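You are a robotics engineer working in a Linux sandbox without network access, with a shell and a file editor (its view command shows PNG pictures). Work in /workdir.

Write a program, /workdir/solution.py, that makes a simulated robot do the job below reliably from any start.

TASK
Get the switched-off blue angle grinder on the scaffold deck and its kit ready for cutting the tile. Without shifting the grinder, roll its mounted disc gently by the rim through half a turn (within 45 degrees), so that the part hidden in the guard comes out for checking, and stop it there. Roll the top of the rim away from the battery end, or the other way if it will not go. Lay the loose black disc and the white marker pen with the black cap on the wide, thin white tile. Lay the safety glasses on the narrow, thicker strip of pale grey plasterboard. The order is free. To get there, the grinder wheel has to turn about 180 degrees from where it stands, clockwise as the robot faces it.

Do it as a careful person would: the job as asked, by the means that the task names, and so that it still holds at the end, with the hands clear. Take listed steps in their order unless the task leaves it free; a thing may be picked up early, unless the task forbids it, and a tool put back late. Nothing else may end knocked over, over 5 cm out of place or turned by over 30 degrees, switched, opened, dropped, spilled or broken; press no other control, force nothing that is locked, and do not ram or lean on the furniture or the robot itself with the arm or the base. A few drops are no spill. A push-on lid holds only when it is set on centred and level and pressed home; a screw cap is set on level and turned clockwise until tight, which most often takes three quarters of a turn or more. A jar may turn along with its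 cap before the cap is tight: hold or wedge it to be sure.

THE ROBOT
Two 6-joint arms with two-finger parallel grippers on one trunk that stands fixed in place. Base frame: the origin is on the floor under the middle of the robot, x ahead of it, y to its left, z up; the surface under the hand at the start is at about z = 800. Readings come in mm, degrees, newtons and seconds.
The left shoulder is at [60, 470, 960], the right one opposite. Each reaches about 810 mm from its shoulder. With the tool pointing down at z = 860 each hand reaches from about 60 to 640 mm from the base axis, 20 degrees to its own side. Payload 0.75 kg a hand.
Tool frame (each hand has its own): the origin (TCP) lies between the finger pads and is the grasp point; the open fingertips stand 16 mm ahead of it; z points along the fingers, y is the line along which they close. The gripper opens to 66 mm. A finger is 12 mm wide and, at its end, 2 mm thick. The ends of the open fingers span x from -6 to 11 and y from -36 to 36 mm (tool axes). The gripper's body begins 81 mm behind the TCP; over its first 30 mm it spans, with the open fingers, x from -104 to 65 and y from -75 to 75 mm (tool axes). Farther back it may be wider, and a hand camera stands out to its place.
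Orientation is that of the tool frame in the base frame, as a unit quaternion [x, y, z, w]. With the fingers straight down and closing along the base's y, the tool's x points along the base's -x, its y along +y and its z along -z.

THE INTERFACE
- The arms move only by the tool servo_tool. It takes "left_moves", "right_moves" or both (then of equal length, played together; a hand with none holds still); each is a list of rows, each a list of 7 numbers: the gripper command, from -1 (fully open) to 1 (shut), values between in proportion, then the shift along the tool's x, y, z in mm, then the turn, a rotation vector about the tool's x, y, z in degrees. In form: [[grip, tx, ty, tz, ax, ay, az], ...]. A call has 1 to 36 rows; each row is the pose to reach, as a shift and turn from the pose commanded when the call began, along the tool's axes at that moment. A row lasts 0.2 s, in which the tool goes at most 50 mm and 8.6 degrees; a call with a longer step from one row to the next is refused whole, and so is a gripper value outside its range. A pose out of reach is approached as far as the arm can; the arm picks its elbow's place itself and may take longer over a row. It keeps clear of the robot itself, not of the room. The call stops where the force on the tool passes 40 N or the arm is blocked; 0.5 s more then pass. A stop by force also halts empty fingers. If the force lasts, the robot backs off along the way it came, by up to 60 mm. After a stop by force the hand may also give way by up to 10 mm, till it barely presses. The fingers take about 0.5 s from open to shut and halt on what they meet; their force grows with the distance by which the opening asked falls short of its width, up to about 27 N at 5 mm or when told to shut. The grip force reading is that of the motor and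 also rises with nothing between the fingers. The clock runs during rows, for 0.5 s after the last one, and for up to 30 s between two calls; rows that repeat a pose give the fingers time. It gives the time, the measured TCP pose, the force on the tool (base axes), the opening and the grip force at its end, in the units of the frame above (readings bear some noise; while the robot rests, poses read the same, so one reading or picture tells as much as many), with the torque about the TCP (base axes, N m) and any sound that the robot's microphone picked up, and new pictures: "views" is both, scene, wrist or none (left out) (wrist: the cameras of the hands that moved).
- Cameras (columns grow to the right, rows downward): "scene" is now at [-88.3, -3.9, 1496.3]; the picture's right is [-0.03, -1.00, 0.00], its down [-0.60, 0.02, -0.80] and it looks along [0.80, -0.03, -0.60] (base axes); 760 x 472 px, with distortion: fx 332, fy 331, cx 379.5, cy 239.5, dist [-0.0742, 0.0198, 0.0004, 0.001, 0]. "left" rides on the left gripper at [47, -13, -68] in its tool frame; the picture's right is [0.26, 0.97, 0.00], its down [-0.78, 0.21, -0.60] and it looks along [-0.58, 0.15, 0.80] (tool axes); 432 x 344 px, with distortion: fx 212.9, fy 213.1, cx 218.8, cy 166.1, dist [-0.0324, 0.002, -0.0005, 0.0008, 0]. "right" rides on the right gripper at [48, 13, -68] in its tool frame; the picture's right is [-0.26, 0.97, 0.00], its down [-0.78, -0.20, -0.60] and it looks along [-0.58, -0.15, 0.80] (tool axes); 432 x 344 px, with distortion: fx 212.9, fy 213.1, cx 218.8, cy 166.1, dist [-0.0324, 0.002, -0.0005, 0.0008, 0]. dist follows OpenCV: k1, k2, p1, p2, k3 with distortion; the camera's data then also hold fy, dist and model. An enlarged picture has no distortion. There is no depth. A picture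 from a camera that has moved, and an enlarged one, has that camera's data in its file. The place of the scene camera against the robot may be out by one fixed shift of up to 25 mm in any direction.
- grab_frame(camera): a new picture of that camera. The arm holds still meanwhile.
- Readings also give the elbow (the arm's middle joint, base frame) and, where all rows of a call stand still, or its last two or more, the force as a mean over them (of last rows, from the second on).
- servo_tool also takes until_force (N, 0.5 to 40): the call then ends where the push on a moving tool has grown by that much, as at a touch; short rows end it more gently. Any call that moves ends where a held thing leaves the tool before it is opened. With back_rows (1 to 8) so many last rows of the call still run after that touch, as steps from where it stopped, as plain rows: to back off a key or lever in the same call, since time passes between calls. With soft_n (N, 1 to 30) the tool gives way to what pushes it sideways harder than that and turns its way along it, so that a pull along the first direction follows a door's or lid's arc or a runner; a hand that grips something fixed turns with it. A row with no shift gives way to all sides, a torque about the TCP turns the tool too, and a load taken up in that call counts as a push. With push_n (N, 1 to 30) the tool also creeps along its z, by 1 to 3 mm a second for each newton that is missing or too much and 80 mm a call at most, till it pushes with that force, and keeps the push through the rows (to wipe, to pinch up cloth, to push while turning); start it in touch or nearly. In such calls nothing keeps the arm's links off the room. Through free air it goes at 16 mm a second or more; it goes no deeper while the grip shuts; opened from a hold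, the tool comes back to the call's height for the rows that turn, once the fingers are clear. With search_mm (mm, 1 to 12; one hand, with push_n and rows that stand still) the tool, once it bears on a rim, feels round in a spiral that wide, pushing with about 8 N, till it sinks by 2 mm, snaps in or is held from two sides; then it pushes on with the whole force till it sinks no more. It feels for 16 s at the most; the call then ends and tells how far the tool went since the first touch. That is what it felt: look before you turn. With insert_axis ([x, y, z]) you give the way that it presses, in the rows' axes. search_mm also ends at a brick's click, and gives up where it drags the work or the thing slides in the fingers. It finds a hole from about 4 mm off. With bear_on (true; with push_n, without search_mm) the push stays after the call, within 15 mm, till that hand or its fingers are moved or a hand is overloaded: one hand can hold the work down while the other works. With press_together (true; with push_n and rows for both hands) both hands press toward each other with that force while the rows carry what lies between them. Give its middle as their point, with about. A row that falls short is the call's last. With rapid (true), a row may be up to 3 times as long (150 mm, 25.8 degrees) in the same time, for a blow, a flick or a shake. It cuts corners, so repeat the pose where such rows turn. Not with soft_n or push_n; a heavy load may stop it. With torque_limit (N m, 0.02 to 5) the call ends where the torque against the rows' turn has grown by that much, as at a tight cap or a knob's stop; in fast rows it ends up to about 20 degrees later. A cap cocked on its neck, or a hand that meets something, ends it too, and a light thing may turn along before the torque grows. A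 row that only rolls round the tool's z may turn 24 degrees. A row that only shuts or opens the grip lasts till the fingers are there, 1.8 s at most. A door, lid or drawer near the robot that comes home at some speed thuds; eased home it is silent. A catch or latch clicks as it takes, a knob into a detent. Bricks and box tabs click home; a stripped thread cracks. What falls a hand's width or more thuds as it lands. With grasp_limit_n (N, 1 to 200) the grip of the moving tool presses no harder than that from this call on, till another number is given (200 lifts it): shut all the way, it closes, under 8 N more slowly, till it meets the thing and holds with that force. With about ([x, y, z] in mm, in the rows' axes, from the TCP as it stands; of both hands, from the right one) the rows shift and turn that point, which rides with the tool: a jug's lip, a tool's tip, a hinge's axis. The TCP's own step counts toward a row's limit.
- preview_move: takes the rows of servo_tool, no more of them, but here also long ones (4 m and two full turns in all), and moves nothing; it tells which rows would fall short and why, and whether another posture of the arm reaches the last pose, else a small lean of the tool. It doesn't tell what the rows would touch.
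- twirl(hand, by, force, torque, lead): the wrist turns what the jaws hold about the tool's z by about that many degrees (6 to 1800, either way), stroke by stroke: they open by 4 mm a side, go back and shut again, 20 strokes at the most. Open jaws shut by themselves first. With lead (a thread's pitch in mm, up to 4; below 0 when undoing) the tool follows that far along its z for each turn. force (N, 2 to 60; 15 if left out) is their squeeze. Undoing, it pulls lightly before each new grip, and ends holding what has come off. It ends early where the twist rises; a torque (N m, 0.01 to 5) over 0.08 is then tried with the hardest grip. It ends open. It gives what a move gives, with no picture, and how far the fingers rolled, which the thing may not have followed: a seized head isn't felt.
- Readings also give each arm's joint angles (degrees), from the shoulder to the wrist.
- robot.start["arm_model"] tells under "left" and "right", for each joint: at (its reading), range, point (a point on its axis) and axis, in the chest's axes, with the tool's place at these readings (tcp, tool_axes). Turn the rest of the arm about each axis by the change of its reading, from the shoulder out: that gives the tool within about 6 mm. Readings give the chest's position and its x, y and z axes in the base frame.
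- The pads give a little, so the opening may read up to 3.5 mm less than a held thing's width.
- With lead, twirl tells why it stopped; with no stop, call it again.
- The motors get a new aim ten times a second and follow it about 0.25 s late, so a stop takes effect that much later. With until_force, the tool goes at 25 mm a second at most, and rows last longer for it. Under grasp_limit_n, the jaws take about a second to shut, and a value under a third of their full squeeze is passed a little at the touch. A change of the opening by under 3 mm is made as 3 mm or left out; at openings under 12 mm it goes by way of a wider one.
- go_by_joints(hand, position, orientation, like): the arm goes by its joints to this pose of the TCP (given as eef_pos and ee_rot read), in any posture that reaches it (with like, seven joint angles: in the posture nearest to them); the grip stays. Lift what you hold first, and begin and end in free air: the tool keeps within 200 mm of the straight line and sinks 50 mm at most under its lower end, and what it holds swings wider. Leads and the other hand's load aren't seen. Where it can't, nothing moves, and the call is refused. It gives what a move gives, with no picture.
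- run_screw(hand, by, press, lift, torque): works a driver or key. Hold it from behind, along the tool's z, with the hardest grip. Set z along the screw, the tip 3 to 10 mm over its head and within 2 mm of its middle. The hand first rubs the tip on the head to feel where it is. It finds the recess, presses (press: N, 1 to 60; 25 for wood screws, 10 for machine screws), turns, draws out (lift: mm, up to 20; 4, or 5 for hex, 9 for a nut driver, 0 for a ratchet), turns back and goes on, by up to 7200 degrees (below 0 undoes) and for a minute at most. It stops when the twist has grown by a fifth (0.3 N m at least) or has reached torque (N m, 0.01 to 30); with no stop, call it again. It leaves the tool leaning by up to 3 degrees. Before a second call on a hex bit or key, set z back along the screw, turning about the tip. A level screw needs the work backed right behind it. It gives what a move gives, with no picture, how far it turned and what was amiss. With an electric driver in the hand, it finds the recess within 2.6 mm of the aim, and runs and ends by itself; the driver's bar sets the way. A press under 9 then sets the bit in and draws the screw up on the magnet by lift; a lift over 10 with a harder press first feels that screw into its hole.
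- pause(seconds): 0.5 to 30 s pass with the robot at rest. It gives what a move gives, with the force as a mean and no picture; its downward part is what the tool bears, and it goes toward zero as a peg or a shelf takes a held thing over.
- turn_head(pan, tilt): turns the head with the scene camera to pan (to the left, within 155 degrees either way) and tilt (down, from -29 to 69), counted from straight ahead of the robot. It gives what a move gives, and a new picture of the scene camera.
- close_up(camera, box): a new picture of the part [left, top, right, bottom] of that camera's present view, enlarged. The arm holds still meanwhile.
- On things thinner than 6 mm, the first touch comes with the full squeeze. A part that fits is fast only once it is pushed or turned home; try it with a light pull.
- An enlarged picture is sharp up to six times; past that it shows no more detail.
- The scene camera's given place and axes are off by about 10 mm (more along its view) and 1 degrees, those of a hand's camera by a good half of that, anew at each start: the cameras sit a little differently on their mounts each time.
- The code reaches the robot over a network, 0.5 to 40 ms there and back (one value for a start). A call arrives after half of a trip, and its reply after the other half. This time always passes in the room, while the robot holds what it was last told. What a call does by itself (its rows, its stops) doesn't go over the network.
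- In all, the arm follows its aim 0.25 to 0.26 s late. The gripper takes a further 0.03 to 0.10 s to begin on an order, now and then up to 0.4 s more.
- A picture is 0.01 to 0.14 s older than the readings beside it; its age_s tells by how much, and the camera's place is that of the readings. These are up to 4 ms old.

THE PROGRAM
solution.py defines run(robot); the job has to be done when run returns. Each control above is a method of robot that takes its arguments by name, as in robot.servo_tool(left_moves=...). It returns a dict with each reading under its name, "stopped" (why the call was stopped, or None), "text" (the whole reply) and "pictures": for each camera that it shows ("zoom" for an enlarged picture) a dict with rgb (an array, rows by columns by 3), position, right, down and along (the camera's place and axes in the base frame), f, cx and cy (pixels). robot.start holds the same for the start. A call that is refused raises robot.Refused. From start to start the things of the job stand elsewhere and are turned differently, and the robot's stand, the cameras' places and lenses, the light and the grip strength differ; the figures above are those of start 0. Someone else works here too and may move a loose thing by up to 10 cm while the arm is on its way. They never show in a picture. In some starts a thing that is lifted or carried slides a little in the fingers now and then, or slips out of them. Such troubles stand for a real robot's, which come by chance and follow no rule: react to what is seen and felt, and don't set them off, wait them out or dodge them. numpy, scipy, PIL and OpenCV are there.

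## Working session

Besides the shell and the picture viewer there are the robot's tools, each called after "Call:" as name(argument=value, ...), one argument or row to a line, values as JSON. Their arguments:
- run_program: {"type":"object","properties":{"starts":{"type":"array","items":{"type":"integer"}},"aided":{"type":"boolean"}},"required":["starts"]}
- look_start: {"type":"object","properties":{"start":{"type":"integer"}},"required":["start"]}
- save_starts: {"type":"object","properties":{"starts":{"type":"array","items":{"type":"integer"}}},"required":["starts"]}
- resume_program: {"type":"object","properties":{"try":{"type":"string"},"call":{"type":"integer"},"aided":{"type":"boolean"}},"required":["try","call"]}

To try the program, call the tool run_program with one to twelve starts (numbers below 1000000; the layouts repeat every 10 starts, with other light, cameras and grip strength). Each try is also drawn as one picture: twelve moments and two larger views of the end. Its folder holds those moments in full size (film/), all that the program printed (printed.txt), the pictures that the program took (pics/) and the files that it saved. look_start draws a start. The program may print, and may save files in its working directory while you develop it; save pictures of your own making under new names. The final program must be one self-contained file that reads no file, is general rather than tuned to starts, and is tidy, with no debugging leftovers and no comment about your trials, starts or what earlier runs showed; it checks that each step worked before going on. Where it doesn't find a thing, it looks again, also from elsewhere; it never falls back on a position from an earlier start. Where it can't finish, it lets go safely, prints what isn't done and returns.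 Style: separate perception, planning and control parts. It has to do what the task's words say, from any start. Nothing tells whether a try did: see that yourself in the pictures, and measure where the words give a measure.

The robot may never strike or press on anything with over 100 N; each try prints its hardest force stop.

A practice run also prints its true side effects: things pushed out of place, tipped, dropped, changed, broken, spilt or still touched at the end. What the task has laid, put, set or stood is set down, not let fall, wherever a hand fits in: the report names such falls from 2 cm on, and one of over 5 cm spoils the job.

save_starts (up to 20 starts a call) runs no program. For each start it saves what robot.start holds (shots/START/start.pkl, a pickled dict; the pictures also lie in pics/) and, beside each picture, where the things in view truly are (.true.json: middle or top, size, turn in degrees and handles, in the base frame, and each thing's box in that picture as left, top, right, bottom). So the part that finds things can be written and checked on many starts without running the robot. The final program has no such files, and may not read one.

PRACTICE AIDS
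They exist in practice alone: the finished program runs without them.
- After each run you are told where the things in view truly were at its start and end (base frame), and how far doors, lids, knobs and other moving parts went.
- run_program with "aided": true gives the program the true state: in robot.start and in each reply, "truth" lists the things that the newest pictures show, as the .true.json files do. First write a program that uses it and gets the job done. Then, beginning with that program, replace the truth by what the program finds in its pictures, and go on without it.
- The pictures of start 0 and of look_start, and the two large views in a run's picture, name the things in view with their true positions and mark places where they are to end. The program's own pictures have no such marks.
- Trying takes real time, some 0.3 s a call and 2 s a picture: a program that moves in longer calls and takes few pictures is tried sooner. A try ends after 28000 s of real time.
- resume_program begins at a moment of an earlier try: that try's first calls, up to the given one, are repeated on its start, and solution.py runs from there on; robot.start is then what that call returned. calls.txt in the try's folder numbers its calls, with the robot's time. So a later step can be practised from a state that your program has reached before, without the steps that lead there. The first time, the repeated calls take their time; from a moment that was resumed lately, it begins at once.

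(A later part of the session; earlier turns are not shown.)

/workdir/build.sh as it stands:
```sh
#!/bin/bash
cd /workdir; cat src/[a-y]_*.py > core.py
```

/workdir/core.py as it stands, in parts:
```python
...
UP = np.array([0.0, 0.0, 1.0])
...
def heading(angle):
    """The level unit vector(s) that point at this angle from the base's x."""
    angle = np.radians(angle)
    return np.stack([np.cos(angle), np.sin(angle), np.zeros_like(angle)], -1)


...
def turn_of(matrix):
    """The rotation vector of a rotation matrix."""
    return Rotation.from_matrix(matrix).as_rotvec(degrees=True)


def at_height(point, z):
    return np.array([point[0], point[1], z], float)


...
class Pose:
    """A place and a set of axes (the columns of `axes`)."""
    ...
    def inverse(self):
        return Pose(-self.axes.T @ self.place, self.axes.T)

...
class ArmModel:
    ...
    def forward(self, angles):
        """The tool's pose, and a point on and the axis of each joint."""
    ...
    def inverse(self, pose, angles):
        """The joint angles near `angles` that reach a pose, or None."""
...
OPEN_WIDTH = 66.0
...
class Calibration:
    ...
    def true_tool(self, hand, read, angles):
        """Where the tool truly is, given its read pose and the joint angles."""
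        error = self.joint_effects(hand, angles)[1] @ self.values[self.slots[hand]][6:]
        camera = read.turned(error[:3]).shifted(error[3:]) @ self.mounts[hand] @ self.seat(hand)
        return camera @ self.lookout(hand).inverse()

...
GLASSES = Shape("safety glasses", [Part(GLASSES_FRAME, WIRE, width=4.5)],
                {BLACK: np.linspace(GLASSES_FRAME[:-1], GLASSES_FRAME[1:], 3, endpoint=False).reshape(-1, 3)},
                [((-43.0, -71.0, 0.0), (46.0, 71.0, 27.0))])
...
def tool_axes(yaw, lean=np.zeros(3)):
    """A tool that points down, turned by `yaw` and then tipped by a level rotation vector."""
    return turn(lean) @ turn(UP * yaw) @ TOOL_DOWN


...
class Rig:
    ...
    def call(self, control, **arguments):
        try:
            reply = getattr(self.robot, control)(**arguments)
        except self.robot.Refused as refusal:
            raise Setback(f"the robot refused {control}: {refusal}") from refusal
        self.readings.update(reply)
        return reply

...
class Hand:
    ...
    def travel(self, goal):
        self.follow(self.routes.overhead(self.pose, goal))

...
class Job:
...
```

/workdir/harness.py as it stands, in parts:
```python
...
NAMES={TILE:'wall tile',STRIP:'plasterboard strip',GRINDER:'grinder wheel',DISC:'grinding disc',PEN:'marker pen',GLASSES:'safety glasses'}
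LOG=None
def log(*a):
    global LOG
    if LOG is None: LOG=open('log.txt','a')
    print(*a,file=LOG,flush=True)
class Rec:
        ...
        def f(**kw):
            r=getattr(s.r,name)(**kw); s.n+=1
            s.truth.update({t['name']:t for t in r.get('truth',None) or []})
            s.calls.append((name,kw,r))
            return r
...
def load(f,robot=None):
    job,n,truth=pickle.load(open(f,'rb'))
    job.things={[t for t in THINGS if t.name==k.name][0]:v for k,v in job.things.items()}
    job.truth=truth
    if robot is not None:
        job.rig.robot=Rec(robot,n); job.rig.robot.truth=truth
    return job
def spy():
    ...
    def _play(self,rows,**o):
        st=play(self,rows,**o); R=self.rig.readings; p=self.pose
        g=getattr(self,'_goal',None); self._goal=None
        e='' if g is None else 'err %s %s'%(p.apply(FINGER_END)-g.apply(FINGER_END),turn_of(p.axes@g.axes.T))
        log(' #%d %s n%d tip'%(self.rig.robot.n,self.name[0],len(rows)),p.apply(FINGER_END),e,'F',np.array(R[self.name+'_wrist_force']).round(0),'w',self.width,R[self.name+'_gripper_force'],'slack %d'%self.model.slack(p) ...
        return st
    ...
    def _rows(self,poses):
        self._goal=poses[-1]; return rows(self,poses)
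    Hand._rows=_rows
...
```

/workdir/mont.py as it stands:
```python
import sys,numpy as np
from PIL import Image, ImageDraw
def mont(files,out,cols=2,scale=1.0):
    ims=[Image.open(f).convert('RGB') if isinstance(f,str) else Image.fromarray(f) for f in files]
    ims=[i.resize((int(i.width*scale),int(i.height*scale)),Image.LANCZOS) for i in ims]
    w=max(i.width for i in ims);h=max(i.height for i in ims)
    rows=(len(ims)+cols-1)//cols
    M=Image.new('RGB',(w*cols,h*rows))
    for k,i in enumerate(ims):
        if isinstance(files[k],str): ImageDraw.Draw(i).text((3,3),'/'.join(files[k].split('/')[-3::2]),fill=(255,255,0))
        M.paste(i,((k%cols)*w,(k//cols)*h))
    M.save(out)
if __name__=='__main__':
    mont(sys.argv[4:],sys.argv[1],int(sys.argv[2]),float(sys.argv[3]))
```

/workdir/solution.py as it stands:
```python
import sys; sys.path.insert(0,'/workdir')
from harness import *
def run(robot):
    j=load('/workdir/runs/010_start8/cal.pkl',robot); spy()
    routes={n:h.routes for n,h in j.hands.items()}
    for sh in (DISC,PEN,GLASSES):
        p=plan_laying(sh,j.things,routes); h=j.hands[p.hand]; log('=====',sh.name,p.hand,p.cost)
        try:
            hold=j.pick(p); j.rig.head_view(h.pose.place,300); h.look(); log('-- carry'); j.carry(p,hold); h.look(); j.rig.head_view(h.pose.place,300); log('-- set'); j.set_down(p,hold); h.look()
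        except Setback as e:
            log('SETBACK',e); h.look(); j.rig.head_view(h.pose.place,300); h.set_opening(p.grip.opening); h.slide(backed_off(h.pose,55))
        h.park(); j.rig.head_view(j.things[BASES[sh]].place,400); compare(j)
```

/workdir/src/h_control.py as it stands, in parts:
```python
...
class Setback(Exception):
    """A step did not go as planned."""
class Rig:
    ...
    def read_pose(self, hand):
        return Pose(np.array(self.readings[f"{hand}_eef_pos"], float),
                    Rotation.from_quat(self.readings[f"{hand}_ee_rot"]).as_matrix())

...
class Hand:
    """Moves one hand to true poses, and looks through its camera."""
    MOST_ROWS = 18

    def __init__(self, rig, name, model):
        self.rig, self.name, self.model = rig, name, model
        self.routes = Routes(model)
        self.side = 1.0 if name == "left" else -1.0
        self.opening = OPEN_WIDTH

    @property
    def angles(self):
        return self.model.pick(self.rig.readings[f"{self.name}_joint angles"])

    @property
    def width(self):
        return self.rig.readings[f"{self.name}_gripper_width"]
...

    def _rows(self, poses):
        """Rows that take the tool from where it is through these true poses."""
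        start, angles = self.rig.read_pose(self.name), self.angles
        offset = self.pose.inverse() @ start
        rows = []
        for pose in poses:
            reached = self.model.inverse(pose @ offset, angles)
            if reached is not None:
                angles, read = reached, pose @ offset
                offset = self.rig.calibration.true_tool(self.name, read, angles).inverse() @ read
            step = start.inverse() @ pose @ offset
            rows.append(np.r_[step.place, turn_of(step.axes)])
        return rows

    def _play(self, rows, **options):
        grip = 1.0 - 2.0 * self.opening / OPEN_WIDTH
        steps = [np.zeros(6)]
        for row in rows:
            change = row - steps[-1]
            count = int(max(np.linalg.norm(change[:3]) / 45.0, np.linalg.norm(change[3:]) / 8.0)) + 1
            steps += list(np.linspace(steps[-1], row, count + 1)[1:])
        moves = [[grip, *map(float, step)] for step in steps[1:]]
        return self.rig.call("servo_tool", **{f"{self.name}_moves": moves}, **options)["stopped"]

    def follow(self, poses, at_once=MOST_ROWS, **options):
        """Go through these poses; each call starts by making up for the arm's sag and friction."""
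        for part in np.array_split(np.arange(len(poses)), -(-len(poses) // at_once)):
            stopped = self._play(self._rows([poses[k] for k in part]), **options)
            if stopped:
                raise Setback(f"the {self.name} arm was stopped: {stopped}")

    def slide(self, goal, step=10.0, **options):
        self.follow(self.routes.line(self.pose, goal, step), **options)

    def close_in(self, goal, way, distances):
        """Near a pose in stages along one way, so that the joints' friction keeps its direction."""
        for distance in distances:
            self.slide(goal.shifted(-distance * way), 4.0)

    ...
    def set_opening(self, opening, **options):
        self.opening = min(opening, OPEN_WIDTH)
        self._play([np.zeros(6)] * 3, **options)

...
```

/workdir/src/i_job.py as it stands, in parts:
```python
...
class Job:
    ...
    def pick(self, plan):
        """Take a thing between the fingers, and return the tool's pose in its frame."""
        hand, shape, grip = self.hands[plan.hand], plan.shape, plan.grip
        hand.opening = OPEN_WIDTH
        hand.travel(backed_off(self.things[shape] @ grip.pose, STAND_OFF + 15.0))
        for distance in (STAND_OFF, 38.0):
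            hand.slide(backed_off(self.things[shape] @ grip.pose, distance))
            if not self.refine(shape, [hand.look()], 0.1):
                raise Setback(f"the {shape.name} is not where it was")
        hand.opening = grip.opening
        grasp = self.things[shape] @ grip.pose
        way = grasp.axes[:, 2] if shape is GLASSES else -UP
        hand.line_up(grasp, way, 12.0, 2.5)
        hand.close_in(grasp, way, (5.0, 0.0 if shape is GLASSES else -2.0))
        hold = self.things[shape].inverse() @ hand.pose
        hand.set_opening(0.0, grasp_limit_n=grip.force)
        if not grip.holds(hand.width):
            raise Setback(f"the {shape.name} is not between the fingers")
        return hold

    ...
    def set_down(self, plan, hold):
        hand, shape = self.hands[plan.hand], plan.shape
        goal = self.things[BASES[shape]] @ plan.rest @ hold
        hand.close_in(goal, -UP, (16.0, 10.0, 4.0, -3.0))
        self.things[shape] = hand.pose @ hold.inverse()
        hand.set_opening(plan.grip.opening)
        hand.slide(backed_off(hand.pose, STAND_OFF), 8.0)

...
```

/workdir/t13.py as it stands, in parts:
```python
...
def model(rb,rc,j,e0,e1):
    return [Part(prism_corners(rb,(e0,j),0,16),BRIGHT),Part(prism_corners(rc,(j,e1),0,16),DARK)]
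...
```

View /workdir/tmp/m1.png

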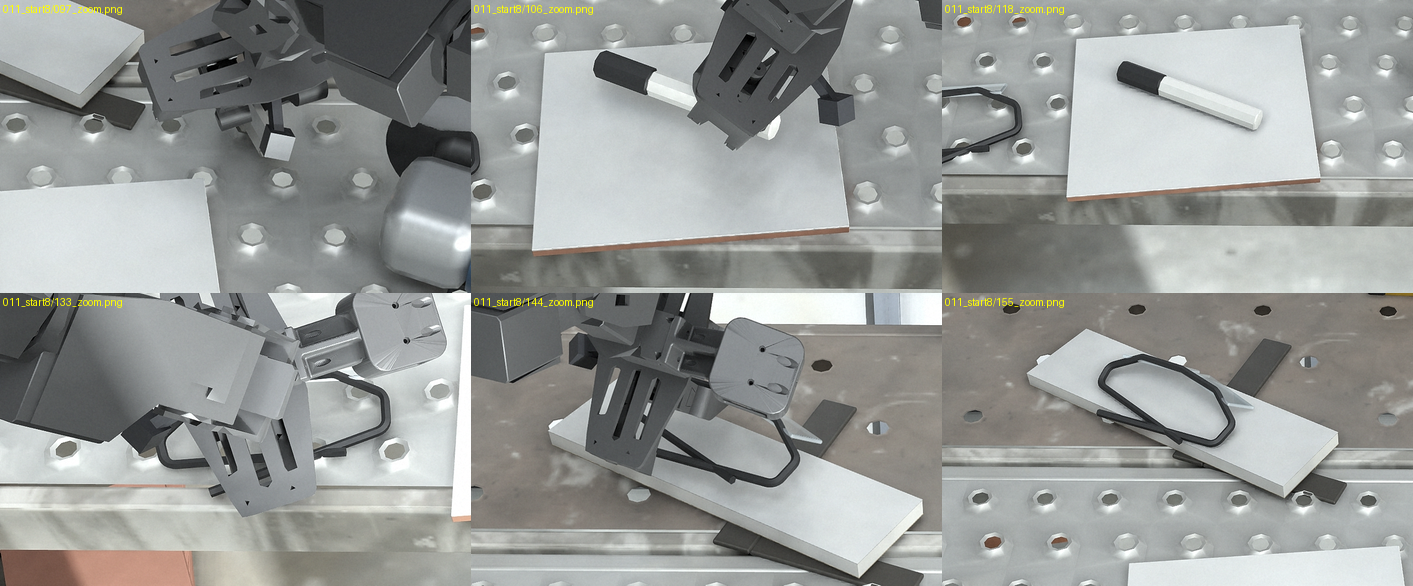

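View /workdir/tmp/m2.png

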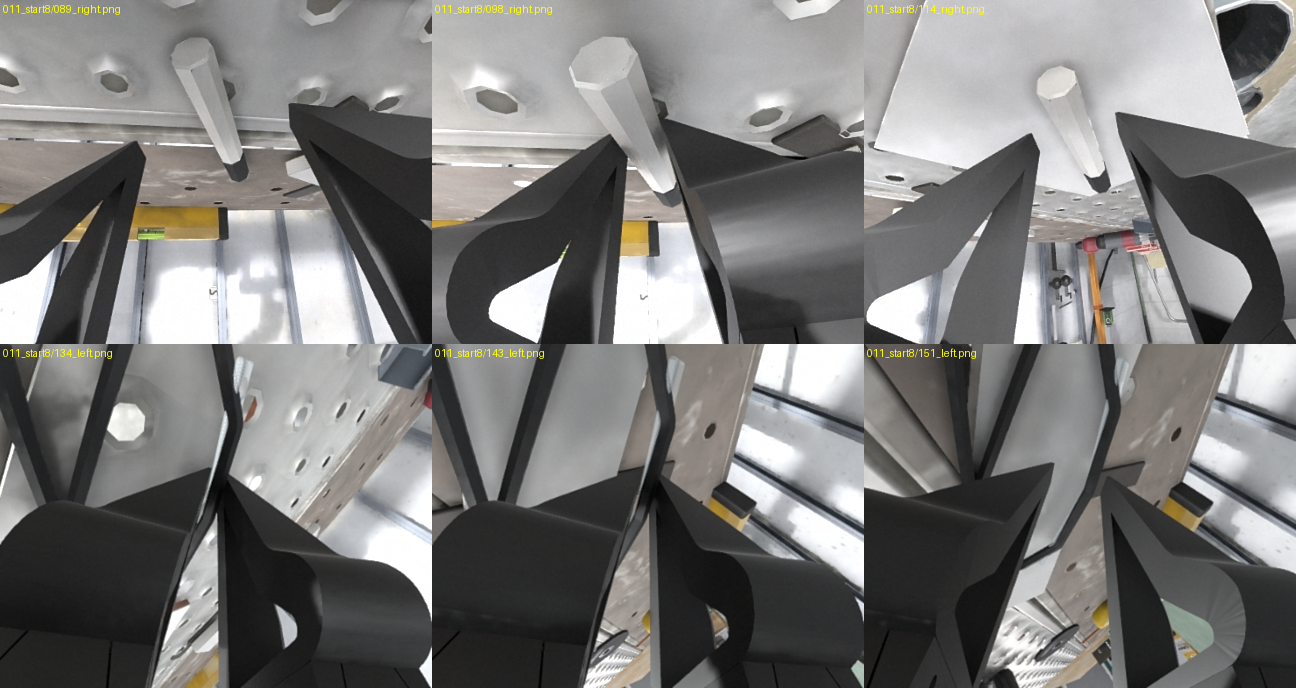

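```bash
cd /workdir && python3 - <<'EOF'
s=open('src/h_control.py').read()
s=s.replace('''    """Moves one hand to true poses, and looks through its camera."""
    MOST_ROWS = 18
''','''    """Moves one hand to true poses, and looks through its camera.

    Friction lets a joint follow only once its aim is some way ahead of it. `lead`
    keeps track of that way, so that it can be taken up at once when a joint turns back.
    """
    MOST_ROWS = 18
    FRICTION = np.array([0.12, 0.7, 0.35, 0.0, 0.2, 0.0])
''')
s=s.replace('''        self.opening = OPEN_WIDTH

''','''        self.opening = OPEN_WIDTH
        self.lead = np.zeros(6)

''',1)
a=s.index("    def _rows("); b=s.index("    def _play(")
s=s[:a]+'''    def _rows(self, poses):
        """Rows that take the tool through these true poses, with the joints' angles and lead at their end."""
        start, angles, lead = self.rig.read_pose(self.name), self.angles, self.lead
        offset = self.pose.inverse() @ start
        rows = []
        for pose in poses:
            reached = self.model.inverse(pose @ offset, angles)
            if reached is not None:
                band = np.minimum(lead, -self.FRICTION), np.maximum(lead, self.FRICTION)
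                angles, lead, read = reached, np.clip(lead + 6.0 * (reached - angles), *band), pose @ offset
                offset = self.rig.calibration.true_tool(self.name, read, angles).inverse() @ read
            take_up = self.model.forward(angles)[0].inverse() @ self.model.forward(angles + lead - self.lead)[0]
            step = start.inverse() @ pose @ offset @ take_up
            rows.append(np.r_[step.place, turn_of(step.axes)])
        return rows, angles, lead

'''+s[b:]
a=s.index("    def follow("); b=s.index("    def slide(")
s=s[:a]+'''    def _go(self, poses, **options):
        before = self.angles
        rows, aim, lead = self._rows(poses)
        stopped = self._play(rows, **options)
        near = np.clip(3.0 - np.abs(self.angles - before) / 2.0, 0.0, 1.0)
        self.lead = lead + near * np.clip(aim - self.angles, -2.0, 2.0) * (self.FRICTION > 0)
        if stopped:
            self.lead = np.zeros(6)
            raise Setback(f"the {self.name} arm was stopped: {stopped}")

    def follow(self, poses, at_once=MOST_ROWS, **options):
        """Go through these poses; each call also makes up for the miss so far."""
        for part in np.array_split(np.arange(len(poses)), -(-len(poses) // at_once)):
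            self._go([poses[k] for k in part], **options)

'''+s[b:]
open('src/h_control.py','w').write(s)

s=open('harness.py').read()
s=s.replace('''        self._goal=poses[-1]; return rows(self,poses)''','''        self._goal=poses[-1]; r=rows(self,poses); self._q=(self.angles,r[1],self.lead,r[2]); return r''')
s=s.replace('''        log(' #%d %s n%d tip\'''','''        if g is not None:
            q0,aim,l0,l1=self._q; J=[0,1,2,4]; f=lambda a:' '.join('%5.2f'%x for x in a[J])
            JL.append((self.name,q0,aim,l0,l1,self.angles,len(rows))); pickle.dump(JL,open('joints.pkl','wb'))
            e+=' dq[%s] short[%s] lead[%s] j5 %d'%(f(aim-q0),f(aim-self.angles),f(l1),self.angles[4]) if VERBOSE else ''
        log(' #%d %s n%d tip\'''')
s=s.replace("LOG=None\n","LOG=None; JL=[]; VERBOSE=True\n")
s=s.replace("    job.truth=truth\n","    job.truth=truth\n    for h in job.hands.values(): h.__dict__.setdefault('lead',np.zeros(6))\n")
open('harness.py','w').write(s)

s=open('src/i_job.py').read()
s=s.replace("hand.close_in(grasp, way, (5.0, 0.0 if shape is GLASSES else -2.0))","hand.close_in(grasp, way, (5.0, 0.0) if shape is GLASSES else (4.0, -4.0))")
s=s.replace("(16.0, 10.0, 4.0, -3.0)","(14.0, 6.0, -3.0)").replace("hand.set_opening(plan.grip.opening)\n        hand.slide","hand.set_opening(plan.grip.width + 12.0)\n        hand.slide")
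open('src/i_job.py','w').write(s)
EOF
./build.sh; sed -i "s/j.rig.head_view(h.pose.place,300); h.look(); log('-- carry')/h.look(); log('-- carry')/" solution.py
```

```text
(no output)
```

Call:
resume_program(
  try="010_start8",
  call=43,
  aided=true,
)

```text
start 8: the program ran to its end; ended at 209 s after 90 calls; force stops 0; side effects: none; picture: runs/012_start8/film.png
truly, at the start (base frame, mm): grinder wheel middle [485.0, -148.0, 851.0], turned to -0.0 degrees (shut 0.0, open 360.0); grinding disc middle [572.0, -277.0, 803.0], turned 30.0 degrees; wall tile middle [413.0, 95.0, 803.0], turned 6.0 degrees; marker pen middle [593.0, -16.0, 809.0], turned 21.0 degrees; safety glasses middle [386.0, 303.0, 813.0], turned 107.0 degrees; plasterboard strip middle [673.0, 178.0, 810.0], turned -122.0 degrees; angle grinder switch middle [394.0, -248.0, 877.0], turned to -0.0 degrees (shut 0.0, open 60.0); angle grinder middle [396.0, -267.0, 836.0], turned 67.0 degrees; battery pack middle [336.0, -373.0, 845.0], turned 67.0 degrees; pack A catch middle [316.0, -422.0, 844.0], turned to -0.0 degrees (shut 0.0, open 28.0); steel square middle [660.0, 86.0, 802.0], turned -22.0 degrees
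truly, at the end (base frame, mm): grinder wheel middle [485.0, -148.0, 851.0], turned to -0.0 degrees (shut 0.0, open 360.0); grinding disc middle [397.0, 59.0, 810.0], turned 19.0 degrees; wall tile middle [413.0, 96.0, 803.0], turned 6.0 degrees; marker pen middle [528.0, 48.0, 815.0], turned 12.0 degrees; safety glasses middle [661.0, 190.0, 829.0], turned 54.0 degrees; plasterboard strip middle [671.0, 179.0, 810.0], turned -123.0 degrees; pack A catch middle [316.0, -422.0, 844.0], turned to -0.0 degrees (shut 0.0, open 28.0); battery pack middle [336.0, -373.0, 845.0], turned 67.0 degrees; angle grinder switch middle [394.0, -248.0, 877.0], turned to -0.0 degrees (shut 0.0, open 60.0); cordless screwdriver chuck middle [596.0, 628.0, 824.0], turned to -0.0 degrees (shut 0.0, open 360.0); angle grinder middle [396.0, -267.0, 836.0], turned 67.0 degrees; screwdriver direction switch middle [668.0, 581.0, 855.0], turned to -0.0 degrees (shut 0.0, open 60.0); long stud offcut middle [514.0, 813.0, 815.0], turned -89.0 degrees
truly, parts that move: grinder wheel turns from 0 (shut) to 360 (open) degrees: -0 at the start, -0 to -0 on the way, -0 at the end; angle grinder switch turns from 0 (shut) to 60 (open) degrees: -0 at the start, -0 to -0 on the way, -0 at the end; pack A catch turns from 0 (shut) to 28 (open) degrees: -0 at the start, -0 to -0 on the way, -0 at the end; cordless screwdriver chuck turns from 0 (shut) to 360 (open) degrees: -0 at the start, -0 to -0 on the way, -0 at the end; screwdriver direction switch turns from 0 (shut) to 60 (open) degrees: -0 at the start, -0 to -0 on the way, -0 at the end
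```

```bash
cd /workdir && cat > showlog.sh <<'EOF'
#!/bin/bash
sed -E 's/ err \[([^]]*)\] \[[^]]*\]/ e[\1]/; s/ +/ /g; s/\[ /[/g' "$@" | cut -c1-230
EOF
chmod +x showlog.sh; ./showlog.sh runs/012_start8/log.txt | grep -v ' true '
```

```text
===== loose disc right 2.1597966767445165
 #44 r n17 tip [570.2 -318.2 877.7] e[1.2 -2. 7.5] dq[35.91 53.61 -32.65 -31.42] short[-0.09 0.71 0.25 -0.52] lead[0.12 0.70 0.35 -0.20] j5 59 F [3. 1. 6.] w 66.0 0.0 slack 92 
 #45 r n3 tip [570.2 -316.8 852.4] e[-1.3 -1.3 -3. ] dq[-0.11 2.21 0.58 -2.36] short[-0.11 -0.39 0.08 -0.46] lead[-0.12 0.70 0.35 -0.20] j5 57 F [-13. -4. 2.] w 66.0 0.0 slack 92 
 fit ['loose disc'] ['r'] [571.4 -280.9 800.1] -1 -> [569.3 -279.9 800.2] -0.7 sup 1.00 n53
 #47 r n2 tip [573.3 -312.5 838.1] e[1.1 1.3 -0.7] dq[0.06 1.09 0.84 -2.69] short[-0.04 -0.31 0.44 -0.09] lead[0.12 0.70 0.43 -0.66] j5 55 F [3. 0. 6.] w 66.0 0.0 slack 94 
 fit ['loose disc'] ['r'] [569.3 -279.9 800.2] -1 -> [569.2 -279.9 800.5] -0.0 sup 1.00 n52
 #49 r n4 tip [580.6 -311.7 825.8] e[1.8 0.3 0.2] dq[-0.12 2.08 -1.20 -0.85] short[0.08 -0.22 0.50 -0.05] lead[-0.12 0.70 -0.35 -0.75] j5 54 F [-18. -6. 2.] w 62.0 0.0 slack 89 
 #50 r n2 tip [581.4 -311.7 818.9] e[2.6 0.3 -0.8] dq[0.08 0.28 0.81 -0.87] short[0.08 -0.52 0.71 -0.07] lead[0.12 0.70 0.35 -0.79] j5 53 F [-6. -2. 4.] w 62.0 0.0 slack 89 
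 #51 r n2 tip [578.8 -311.6 813.5] e[-0. 0.4 -0.2] dq[0.09 0.00 1.00 -0.88] short[0.09 0.00 0.00 0.02] lead[0.20 0.20 1.06 -0.86] j5 52 F [3. 1. 6.] w 62.0 0.1 slack 92 
 #52 r n2 tip [578.1 -311.9 802. ] e[-0.8 0.1 -3.7] dq[0.09 0.72 0.36 -1.05] short[-0.01 -0.28 -0.34 0.45] lead[0.29 0.70 1.07 -0.84] j5 51 F [2. 0. 7.] w 62.0 0.1 slack 94 
 #53 r n2 tip [578.4 -311.8 801.5] e[-0.4 0.2 3.8] dq[-0.01 0.46 -0.04 -0.60] short[-0.01 0.26 0.26 -0.80] lead[0.19 0.70 0.49 -0.39] j5 51 F [-17. -4. 11.] w 62.0 0.0 slack 93 
 #54 r n3 tip [580. -311.6 801.3] F [-11. -4. 12.] w 48.2 26.2 slack 93 
-- carry
 #56 r n2 tip [575.2 -314.4 821.1] e[-4.8 -2.8 -16.3] dq[-0.01 -3.05 -1.92 5.02] short[-0.01 -1.95 0.38 -0.78] lead[0.09 -0.70 -0.35 0.20] j5 56 F [0. 0. -11.] w 48.2 25.5 slack 86 
 #57 r n5 tip [598.2 -262.2 833.1] e[-0.5 -1. -4.3] dq[4.58 5.40 -13.20 5.53] short[-0.02 -0.30 -0.30 0.43] lead[0.12 0.70 -0.35 0.20] j5 61 F [-22. -10. -1.] w 48.2 25.7 slack 55 
 #58 r n5 tip [607.1 -189.6 836.3] e[1. 0.1 -1. ] dq[6.37 10.60 -21.14 10.66] short[-0.03 -1.10 1.86 -1.24] lead[0.12 0.70 -0.35 0.39] j5 73 F [-29. -16. -2.] w 48.2 25.6 slack 15 
 #59 r n5 tip [618.6 -115.7 847.3] e[2.4 0.6 0.9] dq[5.54 1.51 -3.03 -9.52] short[0.14 -0.89 1.77 -0.82] lead[0.12 0.70 -0.35 -0.20] j5 65 F [-27. -18. -3.] w 48.2 25.2 slack 9 
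 #60 r n5 tip [627.5 -42.2 852. ] e[0.8 -0.2 -5. ] dq[4.95 0.55 1.71 -16.62] short[0.05 -0.65 0.31 0.18] lead[0.16 0.70 -0.35 -0.20] j5 48 F [-23. -19. 1.] w 48.2 26.3 slack 10 
 #61 r n5 tip [579.5 1.2 844. ] e[-0.7 -0.4 -10.1] dq[5.50 -0.61 -0.14 3.27] short[-0.10 -0.91 0.06 0.17] lead[0.19 0.70 -0.35 -0.20] j5 51 F [-19. -19. 0.] w 48.2 26.1 slack 10 
 #62 r n5 tip [522.1 37.5 829.5] e[-0.9 -1.9 -21.2] dq[5.77 -1.83 1.24 3.74] short[-0.03 -2.13 0.44 0.24] lead[0.17 -0.70 -0.24 0.20] j5 54 F [11. 12. -8.] w 48.2 26.1 slack 11 
 #63 r n4 tip [472.7 65.8 843.8] e[1.3 -0.6 -4.5] dq[5.02 -2.23 -0.03 4.58] short[0.12 -0.83 0.67 -0.22] lead[0.17 0.70 -0.35 0.20] j5 59 F [-19. -28. -2.] w 48.2 26.0 slack 10 
 #64 r n4 tip [400.7 25.6 816.2] e[-0.6 -1.1 -21.2] dq[3.50 -3.93 5.42 16.45] short[0.00 -2.13 0.02 0.85] lead[0.23 -0.70 0.35 0.20] j5 75 F [18. 28. -6.] w 48.2 25.9 slack 17 
-- set
 #67 r n2 tip [400.2 26.5 822. ] e[-1.2 -0.2 -0.7] dq[0.00 -1.49 1.59 -1.33] short[0.00 -0.49 0.79 -0.93] lead[0.12 -2.70 0.36 -0.20] j5 74 F [18. 30. -4.] w 48.2 25.7 slack 18 
 #68 r n2 tip [401. 26.8 814.7] e[-0.3 0.2 -0.1] dq[-0.00 -0.07 1.50 -2.06] short[-0.00 0.13 -0.30 0.24] lead[0.02 -3.03 1.14 -1.13] j5 72 F [18. 32. -5.] w 48.2 26.0 slack 20 
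 #69 r n3 tip [402.3 26.3 808.8] e[0.9 -0.4 3. ] dq[-0.00 0.67 0.39 -0.98] short[0.10 0.27 -0.01 -0.18] lead[0.02 0.70 0.85 -0.89] j5 71 F [-10. -18. 10.] w 48.2 25.9 slack 20 
 #70 r n3 tip [403.1 25.7 808.4] F [-12. -19. 10.] w 59.7 0.0 slack 21 
 #71 r n7 tip [392.6 19.6 845.1] e[-0.9 -5.1 -17.4] dq[0.77 -4.54 -1.68 6.24] short[0.07 -2.04 0.72 -1.06] lead[0.12 -0.70 -0.35 0.20] j5 79 F [3. 2. -8.] w 60.4 0.1 slack 18 
 #73 r n12 tip [350.8 -231.8 1000.6] e[1.6 0.4 8.7] dq[-17.41 -53.01 57.70 -4.25] short[0.79 1.39 -0.10 0.75] lead[-0.12 -2.70 0.35 0.20] j5 74 F [11. 10. 1.] w 60.4 0.0 slack 165 
 #74 r n12 tip [301.4 -543.7 1053.8] e[5.4 -3.7 -10.2] dq[-56.92 -20.72 8.74 17.31] short[1.68 -2.42 0.04 0.51] lead[-0.01 0.70 -0.35 0.01] j5 90 F [-9. 5. -8.] w 60.4 0.0 slack 199 
===== marker pen right 4.626103365887042
 #76 r n12 tip [436.2 -252.7 983.6] e[-2.3 -3.6 -1.8] dq[50.79 23.18 -10.30 -31.09] short[0.29 0.38 -0.70 -0.19] lead[0.12 0.70 -0.35 -0.20] j5 59 F [-11. -7. -2.] w 66.0 0.1 slack 161 
 #77 r n11 tip [541.1 -35. 863.8] e[2.8 -0.1 -0.8] dq[15.59 43.63 -43.61 -7.62] short[0.09 -0.67 0.99 -0.52] lead[0.12 0.70 0.35 -0.20] j5 52 F [-2. -2. 4.] w 66.0 0.0 slack 37 
 #78 r n2 tip [545.8 -33.2 852. ] e[0.1 0.1 0.3] dq[-0.36 1.77 -1.14 -0.96] short[0.04 -0.13 0.26 -0.36] lead[-0.12 0.70 -0.35 -0.20] j5 52 F [-17. -18. 2.] w 66.0 0.1 slack 34 
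 fit ['marker pen'] ['r'] [593.7 -19.4 800. ] 20 -> [591.1 -16.9 800.4] 20.7 sup 0.86 n92
 #80 r n2 tip [552.8 -28.4 837.9] e[1.2 0.7 0.5] dq[-0.17 2.72 -2.57 -0.57] short[0.13 -0.28 0.63 -0.17] lead[-0.12 0.70 -0.35 -0.56] j5 51 F [-18. -19. 3.] w 66.0 0.0 slack 29 
 fit ['marker pen'] ['r'] [591.1 -16.9 800.4] 21 -> [590.9 -16.6 801. ] 20.6 sup 0.88 n92
 #82 r n5 tip [571.8 -26.7 829.5] e[1.6 -1.8 0.2] dq[-0.91 5.67 -9.44 3.36] short[0.19 0.07 -0.04 0.06] lead[-0.12 0.70 -0.35 0.20] j5 55 F [-21. -22. 1.] w 36.0 0.2 slack 15 
 #83 r n2 tip [571.5 -26.6 819.9] e[1.2 -1.7 -3.4] dq[0.19 0.48 0.29 -0.65] short[0.19 -0.32 -0.01 0.05] lead[0.12 0.71 0.35 -0.20] j5 54 F [5. 4. 4.] w 36.0 0.1 slack 15 
 #84 r n1 tip [570.2 -26.2 815.7] e[-0. -1.3 -1.6] dq[0.19 0.07 0.39 -0.69] short[0.09 -0.23 0.39 -0.49] lead[0.31 0.70 0.35 -0.20] j5 54 F [-5. -6. 4.] w 36.0 0.1 slack 16 
 #85 r n2 tip [570.2 -23.8 807.3] e[-0.1 1.1 -2. ] dq[0.09 0.33 0.82 -1.43] short[-0.01 -0.27 0.12 0.27] lead[0.40 0.70 0.74 -0.69] j5 52 F [4. 4. 4.] w 36.0 0.2 slack 16 
 #86 r n2 tip [570.2 -23.6 805.7] e[-0.1 1.3 4.5] dq[-0.01 0.34 0.47 -0.62] short[-0.11 0.24 0.17 -0.32] lead[0.31 0.70 0.86 -0.42] j5 52 F [-15. -16. 10.] w 35.6 0.0 slack 17 
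 #87 r n3 tip [569.2 -21.3 804.8] F [-4. -3. 9.] w 15.8 26.1 slack 17 
-- carry
 #89 r n2 tip [566.1 -25.7 823.4] e[-3.1 -4.5 -17.5] dq[0.05 -2.33 -2.46 4.48] short[0.05 -1.33 -0.26 -0.32] lead[0.20 -0.70 -0.35 0.20] j5 56 F [1. 2. -8.] w 15.8 26.1 slack 14 
 #90 r n5 tip [547.2 1.2 830.2] e[1. -5.4 -11.4] dq[2.56 -1.46 -0.20 -1.21] short[0.26 -0.86 -0.30 -0.11] lead[0.25 -0.70 0.35 -0.20] j5 55 F [21. 25. -4.] w 15.8 26.5 slack 14 
 #91 r n5 tip [498.3 41.5 835.9] e[-0.6 -1.7 -6.8] dq[4.54 -5.04 7.84 -5.86] short[0.04 -0.64 0.04 -0.26] lead[0.50 -1.56 0.35 -0.31] j5 50 F [-1. 1. 1.] w 0.0 20.5 slack 25 stopped in row 5 (right hand): the held thing left the t
SETBACK the right arm was stopped: stopped in row 5 (right hand): the held thing left the tool; the commanded pose is now the measured one
 #94 r n3 tip [498.6 41. 833.8] F [9. 14. 1.] w 36.0 0.0 slack 26 
 #95 r n6 tip [473.1 27.1 871.4] e[-0.6 -1.2 -9.8] dq[1.33 -9.89 9.68 0.48] short[0.03 -0.89 0.08 -0.12] lead[0.12 -0.70 0.35 0.20] j5 50 F [17. 22. -4.] w 36.0 0.0 slack 43 
 #96 r n13 tip [389.5 -243.8 1004.6] e[0.8 -0.9 8.3] dq[-18.88 -48.14 46.85 11.49] short[0.72 0.76 0.55 -0.41] lead[-0.12 -0.70 0.35 0.20] j5 62 F [13. 10. 2.] w 36.0 0.0 slack 179 
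 #97 r n12 tip [296.3 -542.9 1063.5] e[0.3 -2.9 -0.5] dq[-51.53 -17.89 4.86 29.26] short[2.07 -0.19 -0.04 0.26] lead[-0.08 0.70 -0.35 -0.20] j5 91 F [-9. 4. -9.] w 36.0 0.1 slack 200 
===== safety glasses left 0.1880282530347311
 #99 l n11 tip [333. 409.2 1000.1] e[-0.2 0.1 -1. ] dq[42.84 -3.98 18.45 -29.27] short[-0.06 -0.48 0.25 -0.47] lead[0.12 0.70 0.35 -0.20] j5 65 F [1. 0. 7.] w 66.0 0.2 slack 278 
 #100 l n11 tip [366.9 304.5 867. ] e[0.7 1.4 -2. ] dq[26.45 29.47 6.95 -18.20] short[0.15 -0.53 0.05 -0.10] lead[0.08 0.70 0.35 -0.20] j5 46 F [1. -2. 6.] w 66.0 0.1 slack 310 
 #101 l n2 tip [374.8 306.9 855.6] e[-0.3 0.2 -1.9] dq[-1.68 1.80 0.02 -2.35] short[-0.18 -0.40 -0.18 -0.05] lead[-0.12 0.70 0.24 -0.20] j5 44 F [-2. -1. 5.] w 66.0 0.0 slack 311 
 fit ['safety glasses'] ['l'] [385.6 300.5 800. ] 16 -> [384.6 300.5 799.7] 16.1 sup 0.78 n65
 #103 l n2 tip [382.8 312.9 841.4] e[-1.3 2.1 -2.7] dq[-1.93 2.49 -0.56 -2.14] short[0.07 -0.31 -0.16 0.16] lead[-0.30 0.70 -0.35 -0.25] j5 42 F [-9. 7. 5.] w 66.0 0.1 slack 310 
 fit ['safety glasses'] ['l'] [384.6 300.5 799.7] 16 -> [384.7 300.4 799.5] 16.4 sup 0.79 n62
 #105 l n4 tip [392.1 313.2 831.2] e[-0.5 -1. -2. ] dq[-1.53 1.89 -0.44 -1.49] short[-0.03 -0.41 0.36 0.01] lead[-0.23 0.70 -0.51 -0.20] j5 40 F [-9. 7. 4.] w 24.4 0.1 slack 305 
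 #106 l n2 tip [396.8 314.6 826.5] e[0.6 -1.1 -2.1] dq[-0.72 0.58 0.17 -0.67] short[-0.12 -0.52 0.07 0.13] lead[-0.27 0.70 0.35 -0.20] j5 40 F [-0. -2. 6.] w 24.4 0.1 slack 306 
 #107 l n2 tip [398.7 317.9 820.9] e[-1. 0.7 -3.2] dq[-0.81 0.49 -0.15 -0.53] short[-0.01 -0.51 0.05 -0.03] lead[-0.39 0.70 -0.35 -0.20] j5 39 F [-10. 5. 5.] w 24.4 0.1 slack 305 
 #108 l n4 tip [383. 310.4 840.9] e[-0.1 0.1 -4.6] dq[3.23 -5.14 0.85 3.26] short[-0.17 -0.94 0.25 -0.04] lead[0.12 -0.70 0.35 0.20] j5 42 F [8. -8. -8.] w 24.4 0.0 slack 308 
 #109 l n4 tip [391.4 312.3 831. ] e[-1.1 -1.9 -2.2] dq[-2.03 1.69 -0.14 -1.99] short[-0.33 -0.51 0.26 -0.09] lead[-0.12 0.70 -0.35 -0.20] j5 40 F [-6. 4. 5.] w 24.4 0.1 slack 306 
 #110 l n2 tip [395.6 316.9 825.2] e[-0.5 1.2 -3.4] dq[-1.02 0.48 0.07 -0.77] short[-0.02 -0.72 0.07 -0.17] lead[-0.45 0.70 0.31 -0.29] j5 40 F [-4. 3. 3.] w 24.4 0.0 slack 305 
 #111 l n2 tip [399.7 316.8 821.3] e[0. -0.4 -2.7] dq[-0.71 0.29 -0.15 -0.83] short[-0.01 -0.51 -0.05 0.17] lead[-0.48 0.70 -0.35 -0.46] j5 39 F [-9. 6. 6.] w 24.4 0.1 slack 305 
 #112 l n2 tip [403. 319.8 815.9] e[-0.8 0.9 -2.8] dq[-0.80 0.67 -0.33 -0.55] short[0.20 -0.33 -0.03 0.35] lead[-0.48 0.70 -0.40 -0.28] j5 38 F [-9. 7. 4.] w 24.4 0.0 slack 304 
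 #113 l n1 tip [406.2 320.4 812.6] e[-0.6 0.3 -2.3] dq[-0.35 0.52 -0.25 -0.14] short[-0.05 -0.48 0.25 -0.04] lead[-0.28 0.70 -0.43 -0.20] j5 38 F [-8. 5. 6.] w 24.4 0.1 slack 301 
 #114 l n3 tip [407.9 320. 812.4] F [-4. 4. 6.] w 3.6 13.4 slack 300 
-- carry
 #116 l n2 tip [406.3 321.3 843.2] e[-1.6 1.3 -6.4] dq[-0.09 -6.44 -0.97 2.78] short[-0.09 -1.04 0.03 -0.22] lead[-0.30 -0.70 -0.35 0.20] j5 41 F [1. 1. -10.] w 3.6 13.5 slack 296 
 #117 l n5 tip [439.1 303.8 850.9] e[-1.2 -0.7 1.2] dq[-3.45 1.98 -5.76 -4.33] short[-0.45 0.08 -0.16 -0.53] lead[-0.38 0.70 -0.35 -0.20] j5 37 F [-9. 7. 2.] w 3.6 13.4 slack 270 
 #118 l n5 tip [493.1 277.8 850.1] e[-1.4 -0.6 -0.3] dq[-5.04 5.80 -10.80 -6.35] short[-0.04 0.10 -0.10 0.05] lead[-0.84 0.78 -0.38 -0.73] j5 31 F [-12. 6. 3.] w 3.6 14.0 slack 225 
 #119 l n5 tip [548.6 251.7 849.9] e[0. -0.5 -1.1] dq[-3.69 6.76 -12.09 -3.90] short[-0.09 -0.24 0.11 0.00] lead[-0.86 0.80 -0.38 -0.73] j5 27 F [-12. 6. 2.] w 3.6 13.9 slack 177 
 #120 l n5 tip [601.9 225.6 849.9] e[-0.7 -0.3 -1.3] dq[-3.03 7.56 -13.73 -1.03] short[-0.03 -0.24 0.37 -0.63] lead[-0.95 0.80 -0.38 -0.27] j5 26 F [-17. 9. 2.] w 3.6 13.8 slack 128 
 #121 l n5 tip [653.8 201.2 847.6] e[-2.8 1.7 -3.1] dq[-2.40 9.23 -16.51 2.20] short[0.00 -0.17 0.39 -1.70] lead[-0.98 0.80 -0.38 0.20] j5 30 F [-19. 9. 1.] w 3.6 13.6 slack 78 
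 #122 l n5 tip [694.9 180.5 845.6] e[-4.8 2.1 -4.6] dq[-1.57 9.86 -17.97 4.44] short[-0.17 -0.14 0.13 -1.86] lead[-0.98 0.80 -0.38 0.20] j5 37 F [-26. 11. 1.] w 3.6 13.5 slack 38 
-- set
 #125 l n2 tip [701.2 178.3 841.5] e[1.5 -0.1 0.9] dq[-0.17 0.58 0.63 -3.07] short[0.03 -0.32 0.63 -0.27] lead[-1.14 0.80 0.35 -0.20] j5 34 F [6. -3. 5.] w 3.6 13.6 slack 38 
 #126 l n3 tip [700. 178.7 830.5] e[0.3 0.3 -2.1] dq[0.03 0.34 0.93 -1.22] short[0.03 -0.26 0.13 0.08] lead[-0.92 0.70 0.98 -0.47] j5 33 F [5. -2. 6.] w 3.6 14.3 slack 39 
 #127 l n2 tip [700.9 177.6 828.2] e[1.1 -0.9 4.6] dq[0.03 0.51 0.42 -0.98] short[-0.07 0.31 0.02 0.22] lead[-0.69 0.70 1.12 -0.39] j5 31 F [-2. 2. 9.] w 3.6 13.6 slack 40 
 #128 l n3 tip [699.2 176.6 822.7] F [2. -1. 6.] w 17.2 0.0 slack 40 
 #129 l n7 tip [664.9 189.9 854.4] e[-2.5 -2.3 -10.4] dq[-0.04 -11.74 14.20 -2.47] short[-0.24 -1.04 0.30 -0.17] lead[-0.55 -0.70 1.13 -0.20] j5 29 F [23. -11. -4.] w 17.5 0.1 slack 71 
 #131 l n16 tip [495.3 352.1 1011.4] e[1.1 -0.8 9.9] dq[-11.64 -40.23 28.36 30.58] short[0.46 0.87 0.46 0.08] lead[-0.78 -0.70 0.35 0.20] j5 60 F [16. -5. 2.] w 17.5 0.1 slack 155 
 #132 l n15 tip [293.7 540. 1066.6] e[-2.3 -0. 2.6] dq[-29.11 -23.75 11.87 33.64] short[0.99 0.75 -0.13 -0.16] lead[-0.78 -0.70 0.35 0.20] j5 93 F [13. 2. 5.] w 17.5 0.1 slack 200 
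```

```bash
cd /workdir && P=runs/012_start8/pics; ls $P | grep png | tr '\n' ' '; cat runs/012_start8/printed.txt; python3 mont.py tmp/m1.png 3 0.8 $(ls $P/*right.png | sed -n '3,4p;7,9p') $(ls $P/*zoom.png | sed -n '2,5p')
```

```text
055_zoom.png 059_right.png 061_right.png 069_right.png 081_right.png 082_zoom.png 089_right.png 093_zoom.png 098_right.png 100_right.png 108_right.png 112_right.png 113_zoom.png 119_zoom.png 124_left.png 126_left.png 138_left.png 147_left.png 148_zoom.png 155_left.png 159_zoom.png 
```

View /workdir/tmp/m1.png

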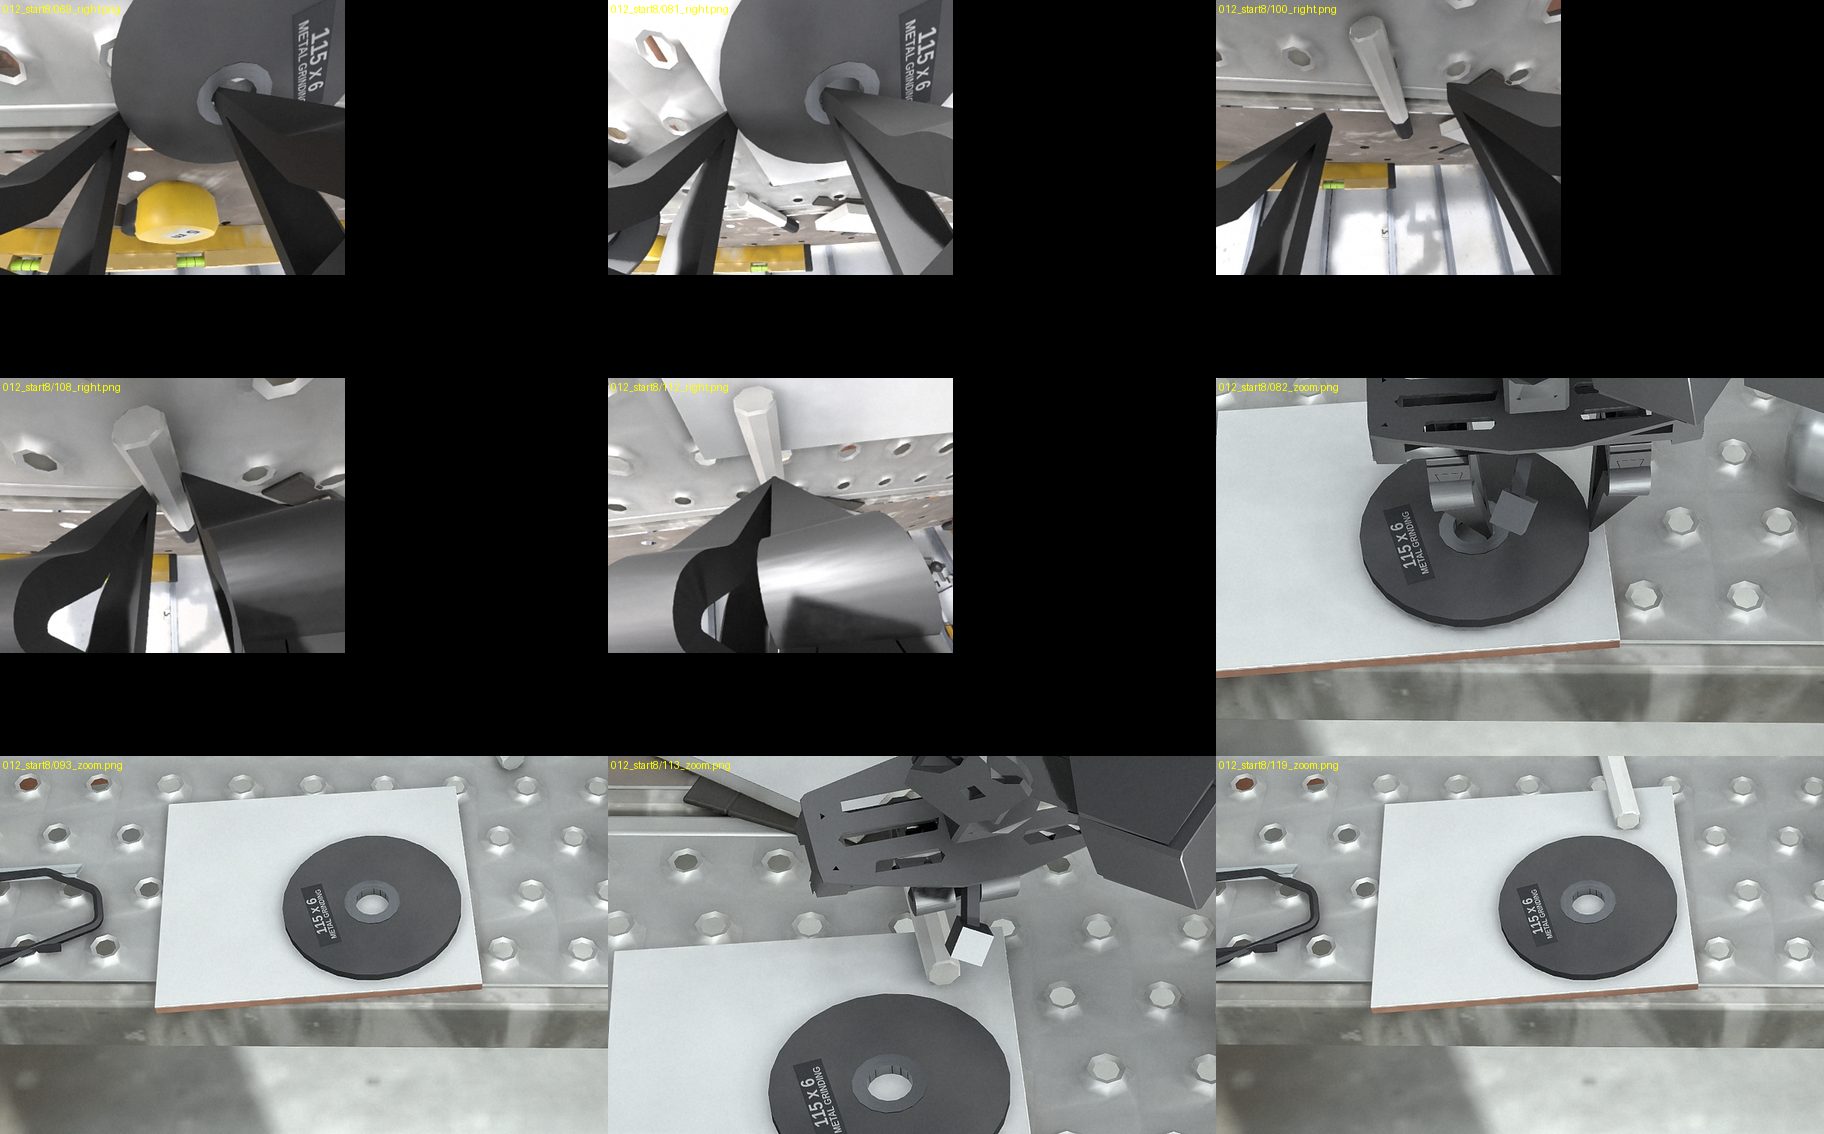

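```bash
cd /workdir && cat > solution.py <<'EOF'
import sys; sys.path.insert(0,'/workdir')
from harness import *
def run(robot):
    j=Job(Rec(robot)); rig=j.rig; data=[]
    for r,lean in ((360,20),(570,0),(660,30)):
        for h in j.hands.values():
            d=heading(-15*h.side); h.travel(Pose(at_height(h.model.shoulder+d*r,960),tool_axes(-15*h.side,np.cross(d,UP)*lean)))
        q={n:h.angles for n,h in j.hands.items()}
        seq=[.4]*8+[-.4]*14+[.4]*14+[-3,-3,3,3,-6,6]
        for s in seq:
            mv={}
            for n,h in j.hands.items():
                q1=q[n]+s*np.array([.5,1,1,.5,.7,.5]); st=h.model.forward(q[n])[0].inverse()@h.model.forward(q1)[0]; q[n]=q1
                k=int(abs(s)/1.5)+1
                mv[n+'_moves']=[[-1,*(st.place*i/k),*(turn_of(st.axes)*i/k)] for i in range(1,k+1)]
            rig.call('servo_tool',**mv)
            data.append((r,s,{n:(q[n],h.angles) for n,h in j.hands.items()}))
    pickle.dump(data,open('data.pkl','wb'))
EOF
```

```text
(no output)
```

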